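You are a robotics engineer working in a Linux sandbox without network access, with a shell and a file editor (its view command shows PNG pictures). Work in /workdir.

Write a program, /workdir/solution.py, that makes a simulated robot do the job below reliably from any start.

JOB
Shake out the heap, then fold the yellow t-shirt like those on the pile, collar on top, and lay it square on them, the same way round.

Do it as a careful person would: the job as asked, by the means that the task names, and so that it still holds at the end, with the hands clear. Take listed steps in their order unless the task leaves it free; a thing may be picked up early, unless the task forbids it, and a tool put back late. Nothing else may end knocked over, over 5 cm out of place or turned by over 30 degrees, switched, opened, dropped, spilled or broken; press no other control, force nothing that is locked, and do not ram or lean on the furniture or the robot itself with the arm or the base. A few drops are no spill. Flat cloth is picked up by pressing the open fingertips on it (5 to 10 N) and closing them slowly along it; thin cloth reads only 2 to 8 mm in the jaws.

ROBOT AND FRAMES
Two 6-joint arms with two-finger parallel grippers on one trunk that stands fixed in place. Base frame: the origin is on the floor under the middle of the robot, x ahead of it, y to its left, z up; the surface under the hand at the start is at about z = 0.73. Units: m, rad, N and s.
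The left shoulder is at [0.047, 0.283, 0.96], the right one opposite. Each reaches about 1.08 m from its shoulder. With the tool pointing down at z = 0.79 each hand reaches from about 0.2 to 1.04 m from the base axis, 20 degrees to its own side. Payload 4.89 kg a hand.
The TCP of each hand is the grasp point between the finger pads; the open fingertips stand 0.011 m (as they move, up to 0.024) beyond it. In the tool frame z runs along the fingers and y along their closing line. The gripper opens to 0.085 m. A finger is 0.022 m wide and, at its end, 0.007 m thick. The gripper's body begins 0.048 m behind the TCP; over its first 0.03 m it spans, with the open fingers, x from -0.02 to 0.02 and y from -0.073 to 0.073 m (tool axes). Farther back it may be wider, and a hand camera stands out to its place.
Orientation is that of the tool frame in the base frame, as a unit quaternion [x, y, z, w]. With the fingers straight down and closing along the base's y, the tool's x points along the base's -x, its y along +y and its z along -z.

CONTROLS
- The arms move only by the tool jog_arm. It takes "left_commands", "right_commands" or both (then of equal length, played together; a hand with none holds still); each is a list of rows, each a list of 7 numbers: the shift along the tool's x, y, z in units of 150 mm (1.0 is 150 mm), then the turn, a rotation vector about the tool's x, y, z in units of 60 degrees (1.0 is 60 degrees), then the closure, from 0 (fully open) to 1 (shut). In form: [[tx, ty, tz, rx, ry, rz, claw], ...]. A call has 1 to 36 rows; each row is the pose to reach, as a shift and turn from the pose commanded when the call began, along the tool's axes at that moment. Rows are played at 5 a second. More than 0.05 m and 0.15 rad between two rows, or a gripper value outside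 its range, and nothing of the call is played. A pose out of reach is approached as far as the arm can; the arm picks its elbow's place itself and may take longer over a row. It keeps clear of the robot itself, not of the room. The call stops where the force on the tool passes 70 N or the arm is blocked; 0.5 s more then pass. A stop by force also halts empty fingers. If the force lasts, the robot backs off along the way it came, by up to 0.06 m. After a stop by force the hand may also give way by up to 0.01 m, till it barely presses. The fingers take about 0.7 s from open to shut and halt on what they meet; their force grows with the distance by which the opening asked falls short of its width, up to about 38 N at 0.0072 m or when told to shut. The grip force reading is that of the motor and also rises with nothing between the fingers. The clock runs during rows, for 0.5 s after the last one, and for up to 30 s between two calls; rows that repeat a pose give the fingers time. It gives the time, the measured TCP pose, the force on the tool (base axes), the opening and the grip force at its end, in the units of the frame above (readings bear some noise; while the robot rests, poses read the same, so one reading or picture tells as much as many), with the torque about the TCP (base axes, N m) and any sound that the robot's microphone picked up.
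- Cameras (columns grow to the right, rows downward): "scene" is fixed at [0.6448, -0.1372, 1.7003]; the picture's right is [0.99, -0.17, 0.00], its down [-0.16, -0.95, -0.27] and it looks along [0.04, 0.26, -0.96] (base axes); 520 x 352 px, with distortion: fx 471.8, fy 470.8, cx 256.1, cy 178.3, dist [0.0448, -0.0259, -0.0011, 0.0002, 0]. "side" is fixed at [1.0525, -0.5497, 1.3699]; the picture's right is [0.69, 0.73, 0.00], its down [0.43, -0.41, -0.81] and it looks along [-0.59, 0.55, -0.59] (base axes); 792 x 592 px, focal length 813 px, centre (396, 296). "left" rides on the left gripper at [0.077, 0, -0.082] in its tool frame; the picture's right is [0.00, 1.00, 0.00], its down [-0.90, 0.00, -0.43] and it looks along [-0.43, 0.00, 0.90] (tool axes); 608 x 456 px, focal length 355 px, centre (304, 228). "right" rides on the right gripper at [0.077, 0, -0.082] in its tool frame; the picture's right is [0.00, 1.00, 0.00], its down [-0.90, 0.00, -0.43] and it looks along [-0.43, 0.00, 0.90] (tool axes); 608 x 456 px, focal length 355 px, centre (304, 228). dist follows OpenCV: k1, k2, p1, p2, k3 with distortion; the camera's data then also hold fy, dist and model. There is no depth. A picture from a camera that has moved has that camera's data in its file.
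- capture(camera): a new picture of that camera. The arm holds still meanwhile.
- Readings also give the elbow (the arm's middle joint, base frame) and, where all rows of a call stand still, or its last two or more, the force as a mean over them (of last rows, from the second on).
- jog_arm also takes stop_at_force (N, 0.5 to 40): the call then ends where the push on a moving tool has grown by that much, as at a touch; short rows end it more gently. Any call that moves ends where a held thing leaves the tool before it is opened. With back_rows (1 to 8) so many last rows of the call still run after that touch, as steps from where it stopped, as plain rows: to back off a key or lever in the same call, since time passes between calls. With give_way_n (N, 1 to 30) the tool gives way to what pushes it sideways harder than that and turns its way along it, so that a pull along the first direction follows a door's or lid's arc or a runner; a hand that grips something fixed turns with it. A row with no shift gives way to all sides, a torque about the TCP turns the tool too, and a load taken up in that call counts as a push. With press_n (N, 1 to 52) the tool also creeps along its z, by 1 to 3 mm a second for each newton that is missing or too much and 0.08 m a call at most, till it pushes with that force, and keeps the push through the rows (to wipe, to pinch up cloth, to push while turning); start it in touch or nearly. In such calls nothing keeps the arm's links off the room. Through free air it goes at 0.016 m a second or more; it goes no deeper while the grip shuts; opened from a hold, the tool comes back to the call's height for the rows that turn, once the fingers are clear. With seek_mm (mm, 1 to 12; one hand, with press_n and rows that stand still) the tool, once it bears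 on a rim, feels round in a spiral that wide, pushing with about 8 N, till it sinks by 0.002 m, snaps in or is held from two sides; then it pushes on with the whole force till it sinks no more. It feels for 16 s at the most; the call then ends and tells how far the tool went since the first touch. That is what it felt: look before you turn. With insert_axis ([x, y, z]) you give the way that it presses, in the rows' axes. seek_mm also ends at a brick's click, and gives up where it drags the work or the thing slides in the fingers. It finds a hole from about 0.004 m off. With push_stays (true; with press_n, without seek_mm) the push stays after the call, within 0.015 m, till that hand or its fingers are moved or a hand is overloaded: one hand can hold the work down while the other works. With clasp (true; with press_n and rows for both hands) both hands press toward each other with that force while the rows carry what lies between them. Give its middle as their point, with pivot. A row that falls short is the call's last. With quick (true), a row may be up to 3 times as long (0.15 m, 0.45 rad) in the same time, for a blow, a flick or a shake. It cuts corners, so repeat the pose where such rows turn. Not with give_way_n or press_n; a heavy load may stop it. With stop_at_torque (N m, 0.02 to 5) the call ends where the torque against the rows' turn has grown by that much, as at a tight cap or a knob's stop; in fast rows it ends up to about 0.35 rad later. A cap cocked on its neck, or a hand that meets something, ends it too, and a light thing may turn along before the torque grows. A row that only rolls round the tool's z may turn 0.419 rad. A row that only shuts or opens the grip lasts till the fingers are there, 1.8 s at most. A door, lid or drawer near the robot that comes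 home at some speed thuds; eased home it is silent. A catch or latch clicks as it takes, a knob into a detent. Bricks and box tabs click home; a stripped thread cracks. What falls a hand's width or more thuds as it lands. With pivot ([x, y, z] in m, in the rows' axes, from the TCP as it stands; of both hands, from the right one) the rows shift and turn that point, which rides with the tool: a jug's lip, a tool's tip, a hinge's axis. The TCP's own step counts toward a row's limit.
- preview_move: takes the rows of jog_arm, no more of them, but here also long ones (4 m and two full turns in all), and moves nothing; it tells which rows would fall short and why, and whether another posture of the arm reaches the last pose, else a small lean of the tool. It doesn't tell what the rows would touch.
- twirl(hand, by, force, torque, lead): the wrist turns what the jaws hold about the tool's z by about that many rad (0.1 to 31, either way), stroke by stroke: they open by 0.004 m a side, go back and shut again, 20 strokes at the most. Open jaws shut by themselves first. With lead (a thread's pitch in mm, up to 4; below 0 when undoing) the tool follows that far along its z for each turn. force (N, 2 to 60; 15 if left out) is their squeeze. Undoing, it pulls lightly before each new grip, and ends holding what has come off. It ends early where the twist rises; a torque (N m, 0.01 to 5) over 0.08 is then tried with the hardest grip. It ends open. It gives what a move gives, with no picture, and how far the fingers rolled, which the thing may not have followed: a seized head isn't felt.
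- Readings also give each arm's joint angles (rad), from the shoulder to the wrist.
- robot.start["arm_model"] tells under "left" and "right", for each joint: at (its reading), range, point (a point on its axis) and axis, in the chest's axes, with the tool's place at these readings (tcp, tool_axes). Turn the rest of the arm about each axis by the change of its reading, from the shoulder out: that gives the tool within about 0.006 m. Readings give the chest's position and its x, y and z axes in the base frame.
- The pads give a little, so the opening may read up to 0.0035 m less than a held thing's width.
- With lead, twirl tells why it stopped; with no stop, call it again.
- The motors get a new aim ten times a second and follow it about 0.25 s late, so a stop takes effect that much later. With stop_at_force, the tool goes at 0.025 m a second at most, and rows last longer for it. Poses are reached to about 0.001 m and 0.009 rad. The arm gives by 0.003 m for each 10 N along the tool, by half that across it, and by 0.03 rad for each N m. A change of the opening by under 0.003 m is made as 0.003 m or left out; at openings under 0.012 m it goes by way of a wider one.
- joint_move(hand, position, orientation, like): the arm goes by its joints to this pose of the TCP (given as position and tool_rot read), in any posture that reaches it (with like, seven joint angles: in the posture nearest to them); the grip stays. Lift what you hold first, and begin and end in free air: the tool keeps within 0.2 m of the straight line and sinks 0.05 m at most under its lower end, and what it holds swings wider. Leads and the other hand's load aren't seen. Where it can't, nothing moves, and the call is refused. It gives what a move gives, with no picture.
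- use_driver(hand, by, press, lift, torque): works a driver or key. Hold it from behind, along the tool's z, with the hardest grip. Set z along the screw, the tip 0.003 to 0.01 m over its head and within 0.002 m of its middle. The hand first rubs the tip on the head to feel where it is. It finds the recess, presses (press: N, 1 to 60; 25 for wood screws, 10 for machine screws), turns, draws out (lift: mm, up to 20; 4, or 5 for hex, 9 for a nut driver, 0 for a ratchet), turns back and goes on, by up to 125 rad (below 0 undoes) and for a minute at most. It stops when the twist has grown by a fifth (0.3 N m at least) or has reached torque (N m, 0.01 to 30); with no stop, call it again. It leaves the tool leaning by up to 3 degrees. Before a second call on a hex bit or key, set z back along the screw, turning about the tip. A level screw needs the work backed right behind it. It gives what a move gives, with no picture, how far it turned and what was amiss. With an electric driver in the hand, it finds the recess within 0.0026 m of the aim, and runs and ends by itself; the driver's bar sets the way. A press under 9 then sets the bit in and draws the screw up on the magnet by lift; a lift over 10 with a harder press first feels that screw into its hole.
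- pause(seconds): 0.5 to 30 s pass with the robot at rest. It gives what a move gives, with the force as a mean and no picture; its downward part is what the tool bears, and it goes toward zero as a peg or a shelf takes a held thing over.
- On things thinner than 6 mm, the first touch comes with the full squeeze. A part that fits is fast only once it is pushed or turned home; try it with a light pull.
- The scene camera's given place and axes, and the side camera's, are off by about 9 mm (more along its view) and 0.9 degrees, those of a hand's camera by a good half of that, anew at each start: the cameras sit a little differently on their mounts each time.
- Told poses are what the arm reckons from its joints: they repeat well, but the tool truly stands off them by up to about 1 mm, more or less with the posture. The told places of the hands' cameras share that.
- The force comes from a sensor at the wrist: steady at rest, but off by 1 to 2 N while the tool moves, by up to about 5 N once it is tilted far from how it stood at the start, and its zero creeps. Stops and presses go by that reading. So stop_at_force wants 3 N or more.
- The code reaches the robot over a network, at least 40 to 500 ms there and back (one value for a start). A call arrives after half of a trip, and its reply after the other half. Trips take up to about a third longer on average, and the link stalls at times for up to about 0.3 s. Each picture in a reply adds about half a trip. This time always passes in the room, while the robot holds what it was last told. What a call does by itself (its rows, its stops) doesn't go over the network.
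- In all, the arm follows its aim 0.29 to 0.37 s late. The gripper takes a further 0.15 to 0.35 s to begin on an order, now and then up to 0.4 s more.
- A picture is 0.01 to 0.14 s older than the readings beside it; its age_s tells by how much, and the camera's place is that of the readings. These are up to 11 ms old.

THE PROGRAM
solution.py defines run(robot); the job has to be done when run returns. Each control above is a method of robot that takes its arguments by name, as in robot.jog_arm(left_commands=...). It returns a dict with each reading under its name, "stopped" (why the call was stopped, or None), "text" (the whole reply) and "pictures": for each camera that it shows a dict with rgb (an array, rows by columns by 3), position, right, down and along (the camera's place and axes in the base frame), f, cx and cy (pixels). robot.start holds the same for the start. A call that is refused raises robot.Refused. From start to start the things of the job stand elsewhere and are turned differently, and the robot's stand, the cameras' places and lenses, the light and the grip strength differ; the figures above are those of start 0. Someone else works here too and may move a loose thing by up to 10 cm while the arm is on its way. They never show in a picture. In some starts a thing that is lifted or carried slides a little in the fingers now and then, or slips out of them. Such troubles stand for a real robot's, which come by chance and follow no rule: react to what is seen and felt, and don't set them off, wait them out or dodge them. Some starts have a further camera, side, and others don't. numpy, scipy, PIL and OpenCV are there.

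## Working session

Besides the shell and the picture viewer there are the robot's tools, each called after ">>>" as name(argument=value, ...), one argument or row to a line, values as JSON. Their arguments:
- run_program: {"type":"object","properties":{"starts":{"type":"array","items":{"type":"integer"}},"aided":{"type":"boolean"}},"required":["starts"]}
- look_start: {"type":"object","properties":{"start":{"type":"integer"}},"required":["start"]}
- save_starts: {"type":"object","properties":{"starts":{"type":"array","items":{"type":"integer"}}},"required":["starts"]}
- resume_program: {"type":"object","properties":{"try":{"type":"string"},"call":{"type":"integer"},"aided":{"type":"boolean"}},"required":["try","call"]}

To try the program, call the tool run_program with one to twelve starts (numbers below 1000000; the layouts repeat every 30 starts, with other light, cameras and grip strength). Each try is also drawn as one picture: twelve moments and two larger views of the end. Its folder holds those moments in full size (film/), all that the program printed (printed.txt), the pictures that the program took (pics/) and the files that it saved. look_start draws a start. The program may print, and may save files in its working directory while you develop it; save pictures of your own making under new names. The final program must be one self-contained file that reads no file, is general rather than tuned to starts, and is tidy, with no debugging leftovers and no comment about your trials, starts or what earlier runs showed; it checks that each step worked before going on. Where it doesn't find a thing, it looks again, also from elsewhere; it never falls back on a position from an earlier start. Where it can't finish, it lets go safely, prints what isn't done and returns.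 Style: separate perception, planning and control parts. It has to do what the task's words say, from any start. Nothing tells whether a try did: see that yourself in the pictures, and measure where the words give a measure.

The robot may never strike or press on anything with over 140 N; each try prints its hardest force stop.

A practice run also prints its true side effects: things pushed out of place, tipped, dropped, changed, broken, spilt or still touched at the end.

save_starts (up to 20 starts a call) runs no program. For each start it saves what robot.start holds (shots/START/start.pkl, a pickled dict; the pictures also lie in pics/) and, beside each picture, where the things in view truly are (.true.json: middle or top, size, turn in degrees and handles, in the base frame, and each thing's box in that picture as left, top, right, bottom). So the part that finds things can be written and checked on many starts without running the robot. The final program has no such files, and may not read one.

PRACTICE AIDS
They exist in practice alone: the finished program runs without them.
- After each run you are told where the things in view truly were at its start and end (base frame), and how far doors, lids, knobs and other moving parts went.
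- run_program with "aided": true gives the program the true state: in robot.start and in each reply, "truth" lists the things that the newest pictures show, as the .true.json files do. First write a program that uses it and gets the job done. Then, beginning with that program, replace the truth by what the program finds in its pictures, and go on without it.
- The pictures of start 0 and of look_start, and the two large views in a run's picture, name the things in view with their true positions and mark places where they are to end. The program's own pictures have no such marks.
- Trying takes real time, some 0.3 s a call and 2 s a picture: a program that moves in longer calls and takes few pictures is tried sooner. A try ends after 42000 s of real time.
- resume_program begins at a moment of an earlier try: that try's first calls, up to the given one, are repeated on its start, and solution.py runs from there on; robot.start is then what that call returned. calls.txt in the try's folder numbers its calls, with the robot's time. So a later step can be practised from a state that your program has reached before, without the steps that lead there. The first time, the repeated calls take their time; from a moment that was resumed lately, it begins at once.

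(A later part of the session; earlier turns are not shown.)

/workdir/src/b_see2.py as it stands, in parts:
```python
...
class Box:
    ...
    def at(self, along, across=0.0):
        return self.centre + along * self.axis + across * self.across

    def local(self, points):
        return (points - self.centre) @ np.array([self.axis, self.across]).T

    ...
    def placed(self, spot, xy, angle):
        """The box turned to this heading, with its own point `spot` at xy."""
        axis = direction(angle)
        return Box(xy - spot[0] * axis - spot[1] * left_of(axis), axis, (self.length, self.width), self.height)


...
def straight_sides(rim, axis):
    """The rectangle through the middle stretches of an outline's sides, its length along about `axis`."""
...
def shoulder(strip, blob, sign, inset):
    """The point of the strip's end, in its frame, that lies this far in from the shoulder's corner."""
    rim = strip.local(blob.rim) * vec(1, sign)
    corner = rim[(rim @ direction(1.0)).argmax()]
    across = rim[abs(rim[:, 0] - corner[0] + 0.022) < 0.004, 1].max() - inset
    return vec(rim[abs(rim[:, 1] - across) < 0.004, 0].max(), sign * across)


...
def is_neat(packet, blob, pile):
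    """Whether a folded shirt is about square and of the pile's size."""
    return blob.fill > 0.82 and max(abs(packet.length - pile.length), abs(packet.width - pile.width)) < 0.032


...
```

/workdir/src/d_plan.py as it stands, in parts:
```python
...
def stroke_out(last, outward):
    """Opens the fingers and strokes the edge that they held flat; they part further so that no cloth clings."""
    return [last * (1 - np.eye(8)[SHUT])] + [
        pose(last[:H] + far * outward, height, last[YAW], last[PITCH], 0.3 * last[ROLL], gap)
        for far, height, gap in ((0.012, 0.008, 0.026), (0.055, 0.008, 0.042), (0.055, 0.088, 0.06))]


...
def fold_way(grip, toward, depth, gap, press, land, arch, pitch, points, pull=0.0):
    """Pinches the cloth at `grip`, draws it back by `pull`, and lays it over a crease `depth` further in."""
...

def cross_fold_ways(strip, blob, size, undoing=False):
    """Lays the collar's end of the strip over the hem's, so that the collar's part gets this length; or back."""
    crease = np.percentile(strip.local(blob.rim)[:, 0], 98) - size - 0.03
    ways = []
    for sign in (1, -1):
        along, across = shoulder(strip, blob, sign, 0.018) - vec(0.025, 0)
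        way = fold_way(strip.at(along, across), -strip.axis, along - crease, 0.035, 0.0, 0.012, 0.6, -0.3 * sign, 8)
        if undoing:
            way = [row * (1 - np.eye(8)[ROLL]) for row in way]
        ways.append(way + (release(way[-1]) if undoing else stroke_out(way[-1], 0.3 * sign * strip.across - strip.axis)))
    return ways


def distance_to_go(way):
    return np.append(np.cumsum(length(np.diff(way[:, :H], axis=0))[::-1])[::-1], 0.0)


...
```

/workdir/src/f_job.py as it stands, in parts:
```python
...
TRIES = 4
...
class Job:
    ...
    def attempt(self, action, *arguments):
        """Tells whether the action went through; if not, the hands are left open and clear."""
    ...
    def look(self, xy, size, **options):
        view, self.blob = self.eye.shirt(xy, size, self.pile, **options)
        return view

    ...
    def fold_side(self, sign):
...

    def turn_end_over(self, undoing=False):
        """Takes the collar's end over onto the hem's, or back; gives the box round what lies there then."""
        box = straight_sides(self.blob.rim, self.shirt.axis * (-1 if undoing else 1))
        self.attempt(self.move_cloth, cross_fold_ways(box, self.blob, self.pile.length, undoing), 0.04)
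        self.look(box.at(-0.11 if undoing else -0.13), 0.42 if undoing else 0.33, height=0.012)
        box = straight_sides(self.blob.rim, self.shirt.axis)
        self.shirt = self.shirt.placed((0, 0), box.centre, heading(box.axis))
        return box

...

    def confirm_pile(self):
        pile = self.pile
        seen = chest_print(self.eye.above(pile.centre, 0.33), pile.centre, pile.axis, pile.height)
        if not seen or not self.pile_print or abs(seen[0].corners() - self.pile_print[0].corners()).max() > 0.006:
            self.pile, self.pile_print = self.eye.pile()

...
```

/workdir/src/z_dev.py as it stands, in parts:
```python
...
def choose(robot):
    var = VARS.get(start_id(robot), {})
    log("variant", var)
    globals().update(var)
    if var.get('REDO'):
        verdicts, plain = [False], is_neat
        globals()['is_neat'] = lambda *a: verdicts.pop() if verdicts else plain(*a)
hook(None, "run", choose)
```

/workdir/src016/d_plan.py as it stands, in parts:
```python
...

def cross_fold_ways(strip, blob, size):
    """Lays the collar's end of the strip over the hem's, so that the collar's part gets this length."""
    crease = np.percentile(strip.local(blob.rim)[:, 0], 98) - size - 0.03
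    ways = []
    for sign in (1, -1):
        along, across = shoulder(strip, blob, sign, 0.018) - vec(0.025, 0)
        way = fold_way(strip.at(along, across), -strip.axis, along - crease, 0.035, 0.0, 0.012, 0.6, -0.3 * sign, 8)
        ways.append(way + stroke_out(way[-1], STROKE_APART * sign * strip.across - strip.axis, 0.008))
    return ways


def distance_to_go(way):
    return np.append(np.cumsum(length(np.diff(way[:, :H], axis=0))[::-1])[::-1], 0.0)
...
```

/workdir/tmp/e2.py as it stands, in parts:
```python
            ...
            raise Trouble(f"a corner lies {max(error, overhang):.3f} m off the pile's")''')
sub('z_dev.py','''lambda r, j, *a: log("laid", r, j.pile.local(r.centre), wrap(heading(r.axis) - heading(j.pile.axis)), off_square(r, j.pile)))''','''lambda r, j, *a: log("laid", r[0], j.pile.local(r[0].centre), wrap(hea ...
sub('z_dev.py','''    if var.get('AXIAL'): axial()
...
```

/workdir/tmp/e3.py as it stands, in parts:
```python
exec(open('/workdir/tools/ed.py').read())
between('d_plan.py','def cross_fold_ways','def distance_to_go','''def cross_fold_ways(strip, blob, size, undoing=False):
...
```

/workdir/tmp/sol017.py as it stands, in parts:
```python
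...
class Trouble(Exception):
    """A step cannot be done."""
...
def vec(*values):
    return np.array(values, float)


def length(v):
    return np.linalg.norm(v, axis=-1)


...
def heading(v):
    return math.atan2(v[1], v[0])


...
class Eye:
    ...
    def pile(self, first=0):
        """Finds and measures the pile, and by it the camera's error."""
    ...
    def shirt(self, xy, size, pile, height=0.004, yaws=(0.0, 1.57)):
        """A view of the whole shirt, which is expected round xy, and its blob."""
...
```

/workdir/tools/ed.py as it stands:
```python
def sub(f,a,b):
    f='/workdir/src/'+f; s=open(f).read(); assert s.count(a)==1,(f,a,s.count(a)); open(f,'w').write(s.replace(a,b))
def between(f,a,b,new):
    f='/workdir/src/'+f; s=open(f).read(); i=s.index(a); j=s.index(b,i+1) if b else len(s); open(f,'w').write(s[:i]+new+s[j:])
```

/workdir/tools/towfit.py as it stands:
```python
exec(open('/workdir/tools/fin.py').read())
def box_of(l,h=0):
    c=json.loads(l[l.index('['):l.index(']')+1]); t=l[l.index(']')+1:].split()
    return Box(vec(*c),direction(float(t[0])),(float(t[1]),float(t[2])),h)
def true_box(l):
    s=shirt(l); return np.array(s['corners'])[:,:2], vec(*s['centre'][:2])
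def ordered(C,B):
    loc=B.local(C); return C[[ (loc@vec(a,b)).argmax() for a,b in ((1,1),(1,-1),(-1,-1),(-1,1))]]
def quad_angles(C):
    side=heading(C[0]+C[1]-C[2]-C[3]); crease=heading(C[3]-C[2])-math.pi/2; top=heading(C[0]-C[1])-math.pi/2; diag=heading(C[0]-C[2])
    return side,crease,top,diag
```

```bash
cd /workdir; cat src/a_geom.py src/b_see.py src/b_see2.py
```

```text
"""Shakes out a heaped T-shirt, folds it and lays it on the pile of folded ones."""
import contextlib
import itertools
import math

import cv2
import numpy as np
from scipy import ndimage
from scipy.optimize import least_squares
from scipy.spatial.transform import Rotation

SIDES = ("left", "right")
OUTWARD = {"left": 1.0, "right": -1.0}
TABLE = 0.73
WIDE_OPEN = 0.085


class Trouble(Exception):
    """A step cannot be done."""


class Mishap(Trouble):
    """A move went wrong, and a new look and another try may mend it."""


# ---------------------------------------------------------------- geometry
#
# A hand's pose is a row of eight numbers: the place of the fingertips (x, y, height of their
# lowest point over the table), yaw, pitch about the closing line, roll, the gap between the
# open fingers, and whether they are shut.

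X, Y, H, YAW, PITCH, ROLL, GAP, SHUT = range(8)
FINGERS_DOWN = np.diag([-1.0, 1.0, -1.0])


def vec(*values):
    return np.array(values, float)


def length(v):
    return np.linalg.norm(v, axis=-1)


def unit(v):
    return v / np.maximum(length(v), 1e-9)[..., None]


def heading(v):
    return math.atan2(v[1], v[0])


def direction(angle):
    return vec(math.cos(angle), math.sin(angle))


def left_of(v):
    return vec(-v[1], v[0])


def wrap(angle):
    return (angle + math.pi) % (2 * math.pi) - math.pi


def pose(xy, height, yaw=0.0, pitch=0.0, roll=0.0, gap=WIDE_OPEN, shut=False):
    return vec(xy[0], xy[1], height, yaw, pitch, roll, gap, shut)


def tip_offset(rot, gap):
    """From the TCP to the place that a pose names."""
    ahead = 0.024 - 0.057 * (1 - np.sqrt(1 - ((gap / 2 - 0.006) / 0.057) ** 2))
    offset = rot[..., 2] * np.asarray(ahead)[..., None]
    offset[..., 2] -= TABLE + 0.011 * abs(rot[..., 2, 0]) + (gap / 2 + 0.007) * abs(rot[..., 2, 1])
    return offset


def frames(poses):
    """TCP positions and tool rotations of poses."""
    angles = poses[..., [YAW, ROLL, PITCH]] * vec(1, 1, -1)
    rot = Rotation.from_euler("ZXY", angles.reshape(-1, 3)).as_matrix() @ FINGERS_DOWN
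    rot = rot.reshape(poses.shape[:-1] + (3, 3))
    return poses[..., :3] - tip_offset(rot, poses[..., GAP]), rot


def pose_of(tcp, rot, like):
    """The pose of a measured tool frame, with the grip and the full turns of `like`."""
    yaw, roll, pitch = Rotation.from_matrix(rot @ FINGERS_DOWN).as_euler("ZXY")
    place = tcp + tip_offset(rot, like[GAP])
    return vec(*place, like[YAW] + wrap(yaw - like[YAW]), -pitch, roll, like[GAP], like[SHUT])


def subdivide(ways, step, turn):
    """Fills in poses so that no hand shifts or turns by more than this between two of them."""
    out = {side: [way[0]] for side, way in ways.items()}
    for i in range(1, len(next(iter(ways.values())))):
        legs = {side: way[i] - way[i - 1] for side, way in ways.items()}
        turns = [length(leg[YAW:GAP]) for leg in legs.values()]
        shifts = [length(leg[:YAW]) for leg in legs.values()]
        count = max(1, math.ceil(max(max(shifts) / step, max(turns) / turn) - 1e-6))
        for side, leg in legs.items():
            for k in range(1, count + 1):
                between = ways[side][i - 1] + leg * k / count
                between[SHUT] = ways[side][i][SHUT]
                out[side].append(between)
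    return {side: np.array(way) for side, way in out.items()}


# ---------------------------------------------------------------- perception: pictures

class Chart:
    """A square raster on a level plane; rows run along `axis`, columns to the left of it."""

    def __init__(self, centre, half, cell=0.002, axis=(1.0, 0.0)):
        self.centre, self.cell = np.asarray(centre[:2], float), cell
        self.axes = np.array([axis, left_of(axis)], float)
        self.middle = round(half / cell)
        self.points = self.place(np.moveaxis(np.indices((2 * self.middle + 1,) * 2), 0, -1))

    def place(self, cells):
        return self.centre + (cells - self.middle) * self.cell @ self.axes

    def cell_of(self, xy):
        return (xy - self.centre) @ self.axes.T / self.cell + self.middle


class View:
    """A picture of a hand's camera, with the camera's place corrected by `mount`."""

    def __init__(self, picture, mount=np.zeros(6)):
        self.picture = picture
        self.rgb = cv2.GaussianBlur(picture["rgb"].astype(np.float32), (0, 0), 0.7)
        self.focal, self.middle = picture["f"], vec(picture["cx"], picture["cy"])
        self.remount(mount)
        red, green, blue = np.moveaxis(self.rgb, -1, 0)
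        yellowness = (np.minimum(red, green) - blue) / (red + green + blue + 12)
        self.yellow = (yellowness > 0.16) & (green > 0.66 * red)
        paleness = (np.maximum(green, blue) + 4) / (red + 1)
        self.red = paleness < 0.85 * np.median(np.append(paleness[self.yellow], 0.85))

    def remount(self, mount):
        told = np.array([self.picture[name] for name in ("right", "down", "along")], float)
        self.position = self.picture["position"] + mount[:3] @ told
        self.axes = Rotation.from_rotvec(mount[3:]).as_matrix().T @ told

    def project(self, points):
        seen = (points - self.position) @ self.axes.T
        return self.middle + self.focal * seen[..., :2] / np.maximum(seen[..., 2:], 1e-3)

    def pixels(self, xy, height):
        return self.project(np.concatenate([xy, np.full(xy.shape[:-1] + (1,), TABLE + height)], -1))

    def fingers(self):
        """Where the hand's own fingers may hide the table."""
        (tcp, rot), half = self.picture["tool"], self.picture["opening"] / 2
        further = (WIDE_OPEN / 2 - half) * 0.4
        mask = np.zeros(self.yellow.shape, np.uint8)
        for side in (-1, 1):
            for box in (((-0.011, 0.011), (half, half + 0.008), (-0.03, 0.011 + further)),
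                        ((-0.02, 0.02), (half - 0.007, half + 0.033), (-0.07, further - 0.022))):
                corners = tcp + (np.array(list(itertools.product(*box))) * vec(1, side, 1)) @ rot.T
                cv2.fillConvexPoly(mask, cv2.convexHull(self.project(corners).astype(np.int32)), 1)
        return grow(mask, 10) & ~self.yellow

    def ray(self, pixel):
        return unit((pixel - self.middle) / self.focal @ self.axes[:2] + self.axes[2])

    def flat(self, image, chart, height):
        """The image as it would lie on the chart, at this height over the table."""
        where = np.clip(self.pixels(chart.points, height), -9, 9999).astype(np.float32)
        laid = cv2.remap(image.astype(np.float32), where, None, cv2.INTER_LINEAR)
        return laid > 0.5 if image.dtype == bool else laid


def disc(radius):
    return cv2.getStructuringElement(cv2.MORPH_ELLIPSE, (2 * radius + 1,) * 2)


def grow(mask, radius):
    return cv2.dilate(mask.astype(np.uint8), disc(radius)) > 0


def shrink(mask, radius):
    return cv2.erode(mask.astype(np.uint8), disc(radius)) > 0


def parts(mask, least=1):
    """The connected parts of a mask, the largest first."""
    labels, _ = ndimage.label(mask)
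    sizes = np.bincount(labels.ravel())[1:]
    return (labels == i + 1 for i in np.argsort(-sizes) if sizes[i] >= least)


def largest_parts(mask, count=1):
    return sum(itertools.islice(parts(mask), count), np.zeros(mask.shape, int)) > 0


def outline(mask, chart):
    contours, _ = cv2.findContours(mask.astype(np.uint8), cv2.RETR_EXTERNAL, cv2.CHAIN_APPROX_NONE)
    return chart.place(max(contours, key=len)[:, 0, ::-1].astype(float))


class Blob:
    """A patch of yellow cloth, laid out on a chart."""

    def __init__(self, mask, chart, whole=True):
        self.mask, self.chart, self.whole = mask, chart, whole
        self.points = chart.points[mask]
        self.centre = self.points.mean(0)
        self.area = len(self.points) * chart.cell ** 2
        self.rim = outline(mask, chart)
        _, (first, second), angle = cv2.minAreaRect((self.rim * 1000).astype(np.float32))
        self.axis = direction(math.radians(angle + (90 if second > first else 0)))
        self.length, self.width = max(first, second) / 1000, min(first, second) / 1000
        self.fill = self.area / max(self.length * self.width, 1e-6)


def yellow_blobs(views, chart, height):
    """The patches of cloth on which all views agree, the largest first."""
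    cloth, unseen = np.ones((2,) + chart.points.shape[:2], bool)
    for view in views:
        seen = view.flat(~view.fingers(), chart, height)
        cloth &= view.flat(view.yellow, chart, height) | ~seen
        unseen &= ~seen
    cloth = ndimage.binary_fill_holes(grow(shrink(cloth & ~unseen, 1), 1))
    return [Blob(part, chart, not (grow(part, 2) & unseen).any()) for part in parts(cloth, 0.004 / chart.cell ** 2)]


def blob_near(views, xy, height, half=0.4, cell=0.002):
    """The patch of cloth nearest to xy, or None."""
    blobs = yellow_blobs(views, Chart(xy, half, cell), height)
    return min(blobs, key=lambda blob: length(blob.centre - xy), default=None)


def outline_shift(view, blob, xy):
    """How far the outline round xy now lies from where the blob has it."""
    chart = Chart(xy, 0.09)
    seen = shrink(view.flat(~view.fingers(), chart, 0.005), 3)
    cloth = view.flat(view.yellow, chart, 0.005)
    if not cloth.any():
        return math.inf
    from_edge = ndimage.distance_transform_edt(cloth) + ndimage.distance_transform_edt(~cloth)
    cells = tuple(chart.cell_of(blob.rim[length(blob.rim - xy) < 0.06]).round().astype(int).T)
    shifts = from_edge[cells][seen[cells]] * chart.cell
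    return float(np.percentile(shifts, 70)) if len(shifts) > 10 else 0.0

# ---------------------------------------------------------------- perception: the pile and the table

class Box:
    """A rectangle on the table: middle, direction of its length, length, width and height."""

    def __init__(self, centre, axis, size, height=0.0):
        self.centre, self.axis, self.height = centre, axis, height
        self.length, self.width = size
        self.across = left_of(axis)

    def at(self, along, across=0.0):
        return self.centre + along * self.axis + across * self.across

    def local(self, points):
        return (points - self.centre) @ np.array([self.axis, self.across]).T

    def corners(self, margin=0.0):
        return np.array([self.at(a * (self.length / 2 + margin), b * (self.width / 2 + margin))
                         for a, b in ((1, 1), (1, -1), (-1, -1), (-1, 1))])

    def distance(self, points):
        """How far the points lie outside; below zero inside."""
        return (abs(self.local(points)) - vec(self.length, self.width) / 2).max(-1)

    def placed(self, spot, xy, angle):
        """The box turned to this heading, with its own point `spot` at xy."""
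        axis = direction(angle)
        return Box(xy - spot[0] * axis - spot[1] * left_of(axis), axis, (self.length, self.width), self.height)


def tint(rgb):
    """Red against green and blue, whatever the light's strength."""
    return np.ascontiguousarray(rgb[..., 0] / (rgb.sum(-1) + 10), np.float32)


def track_pattern(views, xy, height):
    """Finds the pattern that the first view shows round xy in each view; gives pixels and scores."""
    small, large = Chart(xy, 0.05, 0.001), Chart(xy, 0.085, 0.001)
    pattern = tint(views[0].flat(views[0].rgb, small, height))
    pixels, scores = [], []
    for view in views:
        match = cv2.matchTemplate(tint(view.flat(view.rgb, large, height)), pattern, cv2.TM_CCOEFF_NORMED)
        peak = match > match.max() - 0.03
        cell = vec(*ndimage.center_of_mass((match - match.max() + 0.03) * peak))
        pixels.append(view.pixels(large.place(cell + small.middle), height))
        scores.append(match.max())
    return np.array(pixels), np.array(scores)


def calibrate(views, xy, height):
    """From views of the pile's top: the camera's error on its mount, the top's height, the misfit."""
    mount, spread = np.zeros(6), vec(0.005, 0.005, 0.005, 0.008, 0.008, 0.008)

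    def misfit(guess):
        for view in views:
            view.remount(guess[:6])
        seen = np.array([view.project(guess[6:]) for view in views])
        return np.concatenate([(seen - pixels)[scores > 0.6].ravel() / 0.4, guess[:6] / spread])

    for _ in range(3):
        pixels, scores = track_pattern(views, xy, height)
        fit = least_squares(misfit, vec(*mount, *xy, TABLE + height), x_scale=0.01)
        worst = 0.4 * abs(misfit(fit.x)[:-6]).max() if (scores > 0.6).sum() >= 4 else math.inf
        mount, xy, height = fit.x[:6], fit.x[6:8], float(np.clip(fit.x[8] - TABLE, 0, 0.2))
    return mount, height, worst


def straight_sides(rim, axis):
    """The rectangle through the middle stretches of an outline's sides, its length along about `axis`."""
    turn = math.radians(cv2.minAreaRect((rim * 1000).astype(np.float32))[2]) - heading(axis)
    box = Box(rim.mean(0), direction(heading(axis) + wrap(4 * turn) / 4), (0, 0))
    for _ in range(3):
        local = box.local(rim)
        low, high = local.min(0), local.max(0)
        local -= (low + high) / 2
        tilts, edges = [], np.zeros((2, 2))
        for normal, (end, sign) in itertools.product((0, 1), enumerate((-1, 1))):
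            middle = abs(local[:, 1 - normal]) < 0.36 * (high - low)[1 - normal]
            side = local[middle & (sign * local[:, normal] > 0)]
            side = side[abs(side[:, normal] - np.median(side[:, normal])) < 0.15 * (high - low).min()]
            edges[normal, end] = sign * np.percentile(sign * side[:, normal], 60 if normal else 80)
            tilts.append(np.polyfit(side[:, 1 - normal], side[:, normal], 1)[0] * (1 if normal else -1))
        turn = math.atan(np.dot(tilts, (0.15, 0.15, 0.35, 0.35)))
        centre = box.at(*((low + high) / 2 + edges.mean(1)))
        box = Box(centre, direction(heading(box.axis) + turn), edges[:, 1] - edges[:, 0])
    return box


def seam_strength(view, centre, axis, height):
    """How much stitching shows on the yellow cloth in a collar-sized field."""
    chart = Chart(centre, 0.05, 0.001, axis)
    shade = np.log(view.flat(view.rgb, chart, height)[..., 1] + 5)
    cloth = shrink(view.flat(view.yellow, chart, height), 6) & (abs(np.arange(101) - 50) < 18)[:, None]
    grooves = cv2.GaussianBlur(shade, (0, 0), 5) - cv2.GaussianBlur(shade, (0, 0), 1.2)
    return float(np.percentile(grooves[cloth], 95)) if cloth.sum() > 300 else 0.0


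def collar_first(box, view):
    """The box turned so that its axis points to the end where the collar shows."""
    ends = [seam_strength(view, box.at(sign * (box.length / 2 - 0.02)), box.axis, box.height) for sign in (1, -1)]
    return box.placed((0, 0), box.centre, heading(box.axis) + math.pi * (ends[1] > ends[0]))


def pile_top(views, xy, height):
    """The top of the pile, with its axis toward the collar; None if it is not in full view."""
    blob = blob_near(views, xy, height - 0.008, 0.25, 0.001)
    if blob is None or not blob.whole or blob.fill < 0.84:
        return None
    box = straight_sides(blob.rim, blob.axis)
    box.height = height
    return collar_first(box, views[0])


def table_top(views, beside):
    """The outline of the surface that has the colour found round the box `beside`."""
    chart = Chart((0.7, -0.3), 0.9, 0.005)
    gap = beside.distance(chart.points)
    top = np.zeros(gap.shape, bool)
    for view in views:
        rgb, seen = view.flat(view.rgb, chart, 0), view.flat(~view.fingers(), chart, 0)
        hue = rgb / (rgb.sum(-1, keepdims=True) + 1)
        known = seen & (shrink(top, 4) | ((gap > 0.06) & (gap < 0.1))) & ~view.flat(view.yellow, chart, 0)
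        if known.sum() > 50:
            top |= seen & (length(hue - np.median(hue[known], 0)) < 0.017)
    top = grow(largest_parts(shrink(top, 3)), 3)
    return cv2.convexHull(outline(top, chart).astype(np.float32))[:, 0]


# ---------------------------------------------------------------- perception: the shirt

def farthest_ends(blob):
    """The two corners of a heap that lie farthest apart, each with the way into the cloth from it."""
    hull = cv2.convexHull(blob.rim.astype(np.float32))[:, 0].astype(float)
    apart = length(hull[:, None] - hull)
    tips = hull[list(np.unravel_index(apart.argmax(), apart.shape))]
    return [(tip, unit(blob.points[length(blob.points - tip) < 0.04].mean(0) - tip)) for tip in tips]


def find_hem(blob, outward):
    """The ends of the straight edge that faces about this way, its left one first; or None."""
    best = None
    for angle in np.radians(np.arange(-40, 41, 1.0)):
        normal = direction(heading(outward) + angle)
        depth = blob.rim @ normal
        edge = blob.rim[depth > depth.max() - 0.012]
        if best is None or len(edge) > len(best[0]):
            best = (edge, normal)
    edge, normal = best
    slope = np.polyfit(edge @ left_of(normal), edge @ normal, 1)[0]
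    hem = Box(edge.mean(0), direction(heading(normal) - math.atan(slope)), (0, 0))
    rim = hem.local(blob.rim)
    near = rim[rim[:, 0] > -0.035]
    ends = []
    for sign in (1, -1):
        across = np.percentile(sign * near[:, 1], 97) * sign
        ends.append(hem.at(np.percentile(near[abs(near[:, 1] - across) < 0.035, 0], 90), across))
    return np.array(ends) if 0.26 < length(ends[0] - ends[1]) < 0.38 else None


def extent(box, blob, along, sign, band=0.012):
    """How far the cloth reaches to one side of the box's axis, at this place along it."""
    points = box.local(blob.rim)
    across = sign * points[abs(points[:, 0] - along) < band, 1]
    return float(np.median(across[across > across.max() - 0.03])) if len(across) else 0.0


def spread_shirt(blob, hem):
    """The body of a shirt that lies open, as a box whose axis runs from the hem to the collar."""
    foot, width = hem.mean(0), length(hem[0] - hem[1])
    box = Box(foot, left_of(unit(hem[0] - hem[1])), (0, 0))
    top = np.percentile(box.local(blob.rim)[:, 0], 96)
    stations = np.array([0.04, 0.1, 0.16, top - 0.04, top - 0.025])
    middles = [(extent(box, blob, u, 1, 0.004) - extent(box, blob, u, -1, 0.004)) / 2 for u in stations]
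    slope, offset = np.polyfit(stations, middles, 1)
    return Box(box.at(top / 2, offset + slope * top / 2), direction(heading(box.axis) + math.atan(slope)), (top, width))


def lies_open(shirt, blob):
    """Whether the shirt shows its full length and both sleeves."""
    across = shirt.local(blob.rim)[:, 1]
    sleeves = min(across.max(), -across.min()) - shirt.width / 2
    return shirt.length > 1.17 * shirt.width and sleeves > 0.015 and blob.area > 0.96 * shirt.length * shirt.width


def follow(box, before, after, sign):
    """The box moved as that side of the outline, which is to have kept its shape, has moved."""
    old, new = box.local(before.rim), box.local(after.rim)
    local = old[sign * old[:, 1] > 0.03][::4]
    ends = [(rim[:, 0].min() + rim[:, 0].max()) / 2 for rim in (old, new)]
    sides = [sign * (sign * rim[abs(rim[:, 0] - end + 0.1) < 0.02, 1]).max(initial=-1) for rim, end in zip((old, new), ends)]
    box = box.placed((0, 0), box.at(ends[1] - ends[0], sides[1] - sides[0]), heading(box.axis))
    for _ in range(20):
        gaps = length((box.centre + local @ np.array([box.axis, box.across]))[:, None] - after.rim)
        good = gaps.min(1) <= np.percentile(gaps.min(1), 85)
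        a, b = local[good], after.rim[gaps.argmin(1)[good]]
        (c, s), (t, d) = (a - a.mean(0)).T @ (b - b.mean(0))
        box = box.placed(a.mean(0), b.mean(0), math.atan2(s - t, c + d))
    return box


def shoulder(strip, blob, sign, inset):
    """The point of the strip's end, in its frame, that lies this far in from the shoulder's corner."""
    rim = strip.local(blob.rim) * vec(1, sign)
    corner = rim[(rim @ direction(1.0)).argmax()]
    across = rim[abs(rim[:, 0] - corner[0] + 0.022) < 0.004, 1].max() - inset
    return vec(rim[abs(rim[:, 1] - across) < 0.004, 0].max(), sign * across)


def chest_print(view, xy, axis, height):
    """The print nearest to xy as a box with about this axis, and the place of its red dot; or None."""
    chart = Chart(xy, 0.24, 0.001)
    cloth, red = (view.flat(mask, chart, height) for mask in (view.yellow, view.red))
    ink = shrink(grow(ndimage.binary_fill_holes(cloth) & ~cloth, 4), 4)
    prints = [(straight_sides(outline(part, chart), axis), chart.points[part & red].mean(0))
              for part in parts(ink, 1500) if (part & red).sum() > 15]
    return min(prints, key=lambda found: length(found[1] - xy), default=None)


def dot_bearing(view, grip, distance, expected):
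    """The heading from a held point to the print's red dot, this far from it on the cloth; or None."""
    bearings = []
    for dot in parts(view.red, 40):
        ray, offset = view.ray(vec(*ndimage.center_of_mass(dot))[::-1]), grip - view.position
        depth = ray @ offset + math.sqrt(max(0.0, (ray @ offset) ** 2 - offset @ offset + distance ** 2))
        if 0.007 < max(dot.any(0).sum(), dot.any(1).sum()) * depth / view.focal < 0.024:
            bearings.append(wrap(heading(depth * ray - offset) - expected))
    nearest = min(bearings, key=abs, default=math.pi)
    return expected + nearest if abs(nearest) < 0.55 else None


def is_neat(packet, blob, pile):
    """Whether a folded shirt is about square and of the pile's size."""
    return blob.fill > 0.82 and max(abs(packet.length - pile.length), abs(packet.width - pile.width)) < 0.032


def off_square(packet, pile):
    """How far the packet's worst corner lies from where it would be if it lay square on the pile."""
    square = packet.placed((0, 0), pile.centre, heading(pile.axis))
    return abs(pile.local(packet.corners()) - pile.local(square.corners())).max()
```

```bash
cd /workdir; cat tmp/w.py; echo ------; cat tmp/t.py; echo -----; cat tmp/p.py; cat tools/ed.py; cat tools/build.sh; ls runs; ls shots | head -80 | tr '\n' ' '
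```

```text
exec(open('/workdir/tools/towfit.py').read())
r='/workdir/runs/017_start18'
L=shots(r); P=pile_of(r); m=mount_of(r); lines=open(r+'/log.txt').read().split('\n')
S=box_of([l for l in lines if l.startswith('strip ')][-1])
b=blob_near([View(pic([x for x in L if x['tag']=='F2'][-1]),m)],S.centre,0.006)
now={'left':parked('left'),'right':pose((.56,-.336),.365,0,-.15)}
W=cross_fold_ways(S,b,P.length); p=plan_hands(W,now)
l,rr=(skeleton(s,p[s]) for s in SIDES)
np.set_printoptions(linewidth=200,suppress=True)
print(np.c_[p['left'][:,:6],p['right'][:,:6],l[2],rr[2],arm_gap(l,rr)].round(3))
q=pose((0.452,-0.452),0.083,-0.248,1.153); s,e,mm=skeleton('left',q[None]); print(np.c_[s[0],e[0]].round(3),mm)
for pit in (0.45,0.6,0.75,0.9):
    q=p['left'][0].copy(); q[PITCH]=pit; s=skeleton('left',q[None])
    print(pit,s[2].round(3),[ (round(pr,2),round(float(arm_gap(s,skeleton('right',vec(*p['right'][0,:4],pr,*p['right'][0,5:])[None]))[0]),3)) for pr in (-0.6,-0.3,0,0.3)])
------
import sys,os; sys.path.insert(0,'/workdir/tools'); from fake import *
exec(open('/workdir/tools/cases.py').read()); C=cases()
os.chdir('/workdir/tmp'); exec(open('/workdir/solution.py').read()); exec(open('/workdir/tools/synth.py').read())
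ims=[]; _pp=plan_postures; PR=[]
def plan_hands(*a,_old=plan_hands,**k):
    p=_old(*a,**k); PR.append('%s:%.0f'%(DEV['tag'],1000*(leeway(p) if len(p)==2 else skeleton('right',p['right'])[2].min()))); return p
DEF={k:globals().get(k) for v in VARS.values() for k in v}
for i in [int(a) for a in sys.argv[1:]] or VARS:
    open("log.txt","w"); PR.clear(); globals().update(DEF)
    f=World(i,C[i][2],tongue=float(os.environ.get('TG',0.175)),blind=bool(os.environ.get('BLIND')))
    t0=time.time(); run(f); print(i,round(f.st['clock']),'%.0fs'%(time.time()-t0),'a%.0f p%.2f'%(math.degrees(DEV['layout'].angle),DEV['layout'].pull),*PR[:6],f.path and 'far %.2f left %.2f'%(np.array(f.path)[:,0].max()-f.x0,f.y0-np.array(f.path)[:,1].max()),[l for l in open('log.txt') if l.startswith('tow')][0][7:-1].replace(' ',''),f.K and '%.0fdeg %s'%(math.degrees(wrap(heading(f.K.axis)-heading(f.P.axis))),f.P.local(f.K.centre).round(3)))
    if f.K:
        ch=Chart((0.7,-0.45),0.6,0.0035); im=np.full((343,343,3),255,np.uint8)
        poly(im,ch,f.P.corners()); poly(im,ch,f.K.corners(),(0,150,0)); poly(im,ch,np.array(f.path),(0,0,255),False); ims.append(label(im,str(i)))
save('/workdir/tmp/a.png',tile(ims,4))
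-----
exec(open('/workdir/tools/towfit.py').read())
N=int(sys.argv[1])
for r in runs(N):
    L=shots(r); 
    if not [x for x in L if x['tag']=='T']: continue
    P=pile_of(r)
    def top(l):
        t=[t for t in l['truth'] or [] if t['name'].startswith('folded') and t['centre'][2]>0.76]
        return vec(*t[0]['centre'][:2]) if t else None
    t0=[top(l) for l in L if l['tag']=='P' and top(l) is not None][0]
    out=[]
    for l in L:
        if l['tag'] in 'TLE':
            t=top(l); out.append('%s%s'%(l['tag'],'-' if t is None else '%.0f'%(1000*length(t-t0))))
    print(r.split('start')[1].rjust(2),' '.join(out))
    for l in open(r+'/log.txt'):
        if re.match(r'#\d+ t=\S+ T ',l) and ' r[' in l:
            m=re.search(r' r(\[.*?\]) f(\[.*?\]) o(\S+)(.*)',l); p=np.array(json.loads(m[1])); 
            if p[2]<0.2: print('      ',l.split()[1],P.local(p[:2]).round(3),p[2:],m[2],m[3],m[4][:80])
def sub(f,a,b):
    f='/workdir/src/'+f; s=open(f).read(); assert s.count(a)==1,(f,a,s.count(a)); open(f,'w').write(s.replace(a,b))
def between(f,a,b,new):
    f='/workdir/src/'+f; s=open(f).read(); i=s.index(a); j=s.index(b,i+1) if b else len(s); open(f,'w').write(s[:i]+new+s[j:])
cd /workdir; cat src/a_geom.py src/b_see.py src/b_see2.py src/c_arm.py src/d_plan.py src/e_control.py src/f_job.py "$@" > solution.py
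002_start1
004_start0
005_start0
006_start14
006_start24
006_start28
006_start8
007_start13
007_start14
007_start15
007_start20
007_start23
007_start24
007_start25
007_start27
007_start28
007_start29
007_start7
007_start8
008_start0
008_start1
008_start10
008_start11
008_start2
008_start3
008_start4
008_start5
008_start6
008_start7
008_start8
008_start9
009_start0
009_start10
009_start11
009_start13
009_start16
009_start18
009_start2
009_start23
009_start4
009_start6
009_start7
009_start9
010_start13
010_start14
010_start15
010_start20
010_start23
010_start24
010_start25
010_start27
010_start28
010_start3
010_start7
010_start8
011_start27
012_start13
013_start0
013_start1
013_start11
013_start14
013_start16
013_start18
013_start19
013_start2
013_start23
013_start4
013_start6
013_start9
014_start0
014_start13
014_start14
014_start16
014_start18
014_start2
014_start23
014_start26
014_start5
014_start6
014_start7
014_start8
015_start0
015_start14
015_start16
015_start18
015_start2
015_start20
015_start23
015_start26
015_start5
015_start6
015_start7
015_start8
016_start1
016_start14
016_start16
016_start18
016_start19
016_start2
016_start20
016_start23
016_start26
016_start5
016_start7
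016_start9
017_start10
017_start12
017_start16
017_start17
017_start18
017_start2
017_start21
017_start27
017_start29
017_start3
017_start4
017_start9
018_start18
0 1 10 11 12 13 14 15 16 17 18 19 2 20 21 22 23 24 25 26 27 28 29 3 4 5 6 7 8 9 
```

```bash
cd /workdir; cp -r src src017; cat > tmp/e1.py <<'EOF'
exec(open('/workdir/tools/ed.py').read())
between('d_plan.py','def cross_fold_ways','def distance_to_go','''def cross_fold_ways(strip, blob, size):
    """Lays the collar's end of the strip over the hem's, so that the collar's part gets this length."""
    crease = np.percentile(strip.local(blob.rim)[:, 0], 98) - size - 0.03
    ways = []
    for sign in (1, -1):
        along, across = shoulder(strip, blob, sign, 0.018) - vec(0.025, 0)
        way = fold_way(strip.at(along, across), -strip.axis, along - crease, 0.035, 0.0, 0.012, 0.6, -0.3 * sign, 8)
        ways.append(way + stroke_out(way[-1], 0.3 * sign * strip.across - strip.axis))
    return ways


''')
between('f_job.py','    def turn_end_over','    def confirm_pile','''    def fold_end(self):
        """Takes the collar's end over onto the hem's; gives the box round what lies there then."""
        box = straight_sides(self.blob.rim, self.shirt.axis)
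        self.attempt(self.move_cloth, cross_fold_ways(box, self.blob, self.pile.length), 0.04)
        self.look(box.at(-0.13), 0.33, height=0.012)
        box = straight_sides(self.blob.rim, self.shirt.axis)
        self.shirt = self.shirt.placed((0, 0), box.centre, heading(box.axis))
        return box

    def fold(self):
        """Lays both sides onto the back, and then the collar's end over the hem's."""
        for _ in range(TRIES):
            self.fold_side(-1)
            self.fold_side(1)
            packet = self.fold_end()
            if packet.length < 0.8 * self.shirt.length:
                break
        if not is_neat(packet, self.blob, self.pile):
            raise Trouble("the shirt does not come to lie neatly folded")

''')
sub('b_see2.py','blob.fill > 0.82 and','blob.fill > 0.8 and')
sub('z_dev.py','''    if var.get('REDO'):
        verdicts, plain = [False], is_neat
        globals()['is_neat'] = lambda *a: verdicts.pop() if verdicts else plain(*a)
''','')
EOF
python3 tmp/e1.py; python3 tmp/w2.py 2>&1 | head -70; cat tools/towfit.py | head -30
```

```text
0.0 0.45 -0.6 gap 0.009 (np.int64(4), np.int64(0)) m -0.011 ok
0.0 0.45 -0.45 gap 0.016 (np.int64(4), np.int64(0)) m -0.011 ok
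0.0 0.45 -0.3 gap 0.022 (np.int64(4), np.int64(0)) m -0.011 ok
0.0 0.45 -0.15 gap 0.020 (np.int64(5), np.int64(8)) m -0.011 ok
0.0 0.45 0.0 gap -0.000 (np.int64(5), np.int64(8)) m -0.011 ok
0.0 0.45 0.15 gap -0.034 (np.int64(5), np.int64(4)) m -0.011 ok
0.0 0.45 0.3 gap -0.072 (np.int64(5), np.int64(4)) m -0.011 uld meet the other arm 0.044 row 7 
0.0 0.6 -0.6 gap 0.008 (np.int64(4), np.int64(0)) m 0.002 ok
0.0 0.6 -0.45 gap 0.012 (np.int64(4), np.int64(0)) m 0.002 ok
0.0 0.6 -0.3 gap 0.014 (np.int64(4), np.int64(0)) m 0.002 ok
0.0 0.6 -0.15 gap 0.015 (np.int64(4), np.int64(0)) m 0.002 ok
0.0 0.6 0.0 gap 0.014 (np.int64(4), np.int64(0)) m 0.002 ok
0.0 0.6 0.15 gap -0.004 (np.int64(5), np.int64(8)) m 0.002 ok
0.0 0.6 0.3 gap -0.043 (np.int64(5), np.int64(4)) m 0.002 uld meet the other arm 0.02 row 7 
0.0 0.75 -0.6 gap 0.014 (np.int64(4), np.int64(0)) m 0.010 ok
0.0 0.75 -0.45 gap 0.015 (np.int64(4), np.int64(0)) m 0.010 ok
0.0 0.75 -0.3 gap 0.014 (np.int64(4), np.int64(0)) m 0.010 ok
0.0 0.75 -0.15 gap 0.013 (np.int64(4), np.int64(0)) m 0.010 ok
0.0 0.75 0.0 gap 0.011 (np.int64(4), np.int64(0)) m 0.010 ok
0.0 0.75 0.15 gap 0.009 (np.int64(4), np.int64(0)) m 0.010 ok
0.0 0.75 0.3 gap -0.015 (np.int64(5), np.int64(4)) m 0.010 ok
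0.0 0.9 -0.6 gap 0.025 (np.int64(5), np.int64(0)) m -0.007 ok
0.0 0.9 -0.45 gap 0.027 (np.int64(4), np.int64(0)) m -0.007 ok
0.0 0.9 -0.3 gap 0.026 (np.int64(4), np.int64(0)) m -0.007 ok
0.0 0.9 -0.15 gap 0.025 (np.int64(4), np.int64(0)) m -0.007 ok
0.0 0.9 0.0 gap 0.024 (np.int64(4), np.int64(0)) m -0.007 ok
0.0 0.9 0.15 gap 0.022 (np.int64(4), np.int64(0)) m -0.007 ok
0.0 0.9 0.3 gap 0.003 (np.int64(7), np.int64(8)) m -0.007 ok
0.075 0.45 -0.6 gap -0.025 (np.int64(4), np.int64(0)) m -0.013 ok
0.075 0.45 -0.45 gap -0.013 (np.int64(4), np.int64(0)) m -0.013 ok
0.075 0.45 -0.3 gap -0.003 (np.int64(4), np.int64(0)) m -0.013 ok
0.075 0.45 -0.15 gap 0.004 (np.int64(4), np.int64(0)) m -0.013 ok
0.075 0.45 0.0 gap -0.000 (np.int64(5), np.int64(8)) m -0.013 ok
0.075 0.45 0.15 gap -0.034 (np.int64(5), np.int64(4)) m -0.013 ok
0.075 0.45 0.3 gap -0.072 (np.int64(5), np.int64(4)) m -0.013 uld meet the other arm 0.045 row 6 
0.075 0.6 -0.6 gap -0.031 (np.int64(4), np.int64(0)) m 0.003 ok
0.075 0.6 -0.45 gap -0.022 (np.int64(4), np.int64(0)) m 0.003 ok
0.075 0.6 -0.3 gap -0.016 (np.int64(4), np.int64(0)) m 0.003 ok
0.075 0.6 -0.15 gap -0.011 (np.int64(4), np.int64(0)) m 0.003 ok
0.075 0.6 0.0 gap -0.009 (np.int64(4), np.int64(0)) m 0.003 ok
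0.075 0.6 0.15 gap -0.009 (np.int64(4), np.int64(0)) m 0.003 ok
0.075 0.6 0.3 gap -0.043 (np.int64(5), np.int64(4)) m 0.003 uld meet the other arm 0.016 row 6 
0.075 0.75 -0.6 gap -0.029 (np.int64(4), np.int64(0)) m 0.014 uld meet the other arm 0.024 row 5, 6 
0.075 0.75 -0.45 gap -0.025 (np.int64(4), np.int64(0)) m 0.014 uld meet the other arm 0.019 row 5, 6 
0.075 0.75 -0.3 gap -0.021 (np.int64(4), np.int64(0)) m 0.014 uld meet the other arm 0.014 row 5, 6 
0.075 0.75 -0.15 gap -0.020 (np.int64(4), np.int64(0)) m 0.014 uld meet the other arm 0.01 row 5, 6 
0.075 0.75 0.0 gap -0.020 (np.int64(4), np.int64(0)) m 0.014 uld meet the other arm 0.006 row 5, 6 
0.075 0.75 0.15 gap -0.021 (np.int64(4), np.int64(0)) m 0.014 uld meet the other arm 0.01 row 5, 6 
0.075 0.75 0.3 gap -0.023 (np.int64(4), np.int64(0)) m 0.014 uld meet the other arm 0.012 row 5, 6 
0.075 0.9 -0.6 gap -0.020 (np.int64(4), np.int64(0)) m 0.019 uld meet the other arm 0.048 row 5, 6 
0.075 0.9 -0.45 gap -0.019 (np.int64(4), np.int64(0)) m 0.019 uld meet the other arm 0.046 row 5, 6 
0.075 0.9 -0.3 gap -0.020 (np.int64(4), np.int64(0)) m 0.019 uld meet the other arm 0.043 row 5, 6 
0.075 0.9 -0.15 gap -0.021 (np.int64(4), np.int64(0)) m 0.019 uld meet the other arm 0.042 row 5, 6 
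0.075 0.9 0.0 gap -0.023 (np.int64(4), np.int64(0)) m 0.019 uld meet the other arm 0.041 row 5, 6 
0.075 0.9 0.15 gap -0.025 (np.int64(4), np.int64(0)) m 0.019 uld meet the other arm 0.041 row 5, 6 
0.075 0.9 0.3 gap -0.028 (np.int64(4), np.int64(0)) m 0.019 uld meet the other arm 0.042 row 5, 6 
[(np.float64(-0.059), (5, 0), 'uld meet the o'), (np.float64(-0.058), (4, 0), 'uld meet the o'), (np.float64(-0.058), (4, 0), 'uld meet the o'), (np.float64(-0.057), (4, 0), 'uld meet the o'), (np.float64(-0.057), (5, 0), 'uld meet the o'), (np.float64(-0.057), (5, 0), 'uld meet the o'), (np.float64(-0.056), (4, 0), 'uld meet the o'), (np.float64(-0.055), (4, 0), 'uld meet the o'), (np.float64(-0.053), (5, 0), 'uld meet the o'), (np.float64(-0.052), (4, 0), 'uld meet the o'), (np.float64(-0.051), (4, 0), 'uld meet the o'), (np.float64(-0.051), (5, 0), 'uld meet the o'), (np.float64(-0.051), (5, 0), 'uld meet the o'), (np.float64(-0.05), (5, 0), 'uld meet the o'), (np.float64(-0.049), (5, 0), 'uld meet the o'), (np.float64(-0.047), (4, 0), 'uld meet the o'), (np.float64(-0.047), (5, 0), 'uld meet the o'), (np.float64(-0.045), (4, 0), 'uld meet the o'), (np.float64(-0.045), (5, 0), 'uld meet the o'), (np.float64(-0.045), (5, 0), 'uld meet the o'), (np.float64(-0.044), (4, 0), 'uld meet the o'), (np.float64(-0.044), (5, 0), 'uld meet the o'), (np.float64(-0.043), (4, 0), 'uld meet the o'), (np.float64(-0.041), (4, 0), 'uld meet the o'), (np.float64(-0.037), (5, 0), 'uld meet the o'), (np.float64(-0.037), (5, 0), 'uld meet the o'), (np.float64(-0.037), (5, 0), 'uld meet the o'), (np.float64(-0.036), (5, 0), 'uld meet the o'), (np.float64(-0.035), (4, 0), 'uld meet the o'), (np.float64(-0.035), (5, 0), 'uld meet the o'), (np.float64(-0.034), (5, 0), 'ok'), (np.float64(-0.033), (5, 0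), 'uld meet the o'), (np.float64(-0.03), (5, 0), 'uld meet the o'), (np.float64(-0.029), (4, 0), 'uld meet the o'), (np.float64(-0.029), (5, 0), 'uld meet the o'), (np.float64(-0.028), (5, 0), 'uld meet the o'), (np.float64(-0.027), (4, 0), 'uld meet the o'), (np.float64(-0.027), (5, 0), 'ok'), (np.float64(-0.026), (4, 0), 'uld meet the o'), (np.float64(-0.026), (4, 0), 'uld meet the o'), (np.float64(-0.026), (5, 0), 'uld meet the o'), (np.float64(-0.025), (5, 0), 'uld meet the o'), (np.float64(-0.024), (4, 0), '(1 is at the s'), (np.float64(-0.024), (4, 0), 'uld meet the o'), (np.float64(-0.024), (5, 0), 'uld meet the o'), (np.float64(-0.024), (5, 0), 'uld meet the o'), (np.float64(-0.022), (4, 0), 'uld meet the o'), (np.float64(-0.021), (4, 0), 'uld meet the o'), (np.float64(-0.021), (4, 0), 'uld meet the o'), (np.float64(-0.021), (5, 0), 'ok'), (np.float64(-0.021), (5, 0), 'uld meet the o'), (np.float64(-0.02), (4, 0), 'uld meet the o'), (np.float64(-0.019), (5, 0), 'ok'), (np.float64(-0.016), (4, 0), 'ok'), (np.float64(-0.015), (5, 0), 'ok'), (np.float64(-0.015), (5, 0), 'uld meet the o'), (np.float64(-0.012), (4, 0), 'ok'), (np.float64(-0.012), (5, 0), 'uld meet the o'), (np.float64(-0.011), (5, 0), 'uld meet the o'), (np.float64(-0.01), (5, 0), 'uld meet the o'), (np.float64(-0.009), (4, 0), '(1 is at the s'), (np.float64(-0.009), (4, 0), 'ok'), (np.float64(-0.008), (4, 0), 'ok'), (np.float64(-0.008), (5, 0), 'ok'), (np.float64(-0.008), (5, 0), 'ok'), (np.float64(-0.008), (5, 0), 'uld meet the o'), (np.float64(-0.007), (5, 0), 'uld meet the o'), (np.float64(-0.003), (4, 0), 'ok'), (np.float64(-0.003), (5, 0), 'uld meet the o'), (np.float64(-0.0), (5, 0), 'ok'), (np.float64(0.001), (5, 0), 'ok'), (np.float64(0.001), (5, 0), 'uld meet the o'), (np.float64(0.002), (5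, 0), 'ok'), (np.float64(0.004), (5, 0), 'uld meet the o'), (np.float64(0.007), (4, 0), 'ok'), (np.float64(0.008), (4, 0), '(1 is at the s'), (np.float64(0.008), (4, 0), 'ok'), (np.float64(0.008), (4, 0), 'ok'), (np.float64(0.009), (4, 0), '(1 is at the s')]
exec(open('/workdir/tools/fin.py').read())
def box_of(l,h=0):
    c=json.loads(l[l.index('['):l.index(']')+1]); t=l[l.index(']')+1:].split()
    return Box(vec(*c),direction(float(t[0])),(float(t[1]),float(t[2])),h)
def true_box(l):
    s=shirt(l); return np.array(s['corners'])[:,:2], vec(*s['centre'][:2])
def ordered(C,B):
    loc=B.local(C); return C[[ (loc@vec(a,b)).argmax() for a,b in ((1,1),(1,-1),(-1,-1),(-1,1))]]
def quad_angles(C):
    side=heading(C[0]+C[1]-C[2]-C[3]); crease=heading(C[3]-C[2])-math.pi/2; top=heading(C[0]-C[1])-math.pi/2; diag=heading(C[0]-C[2])
    return side,crease,top,diag
```

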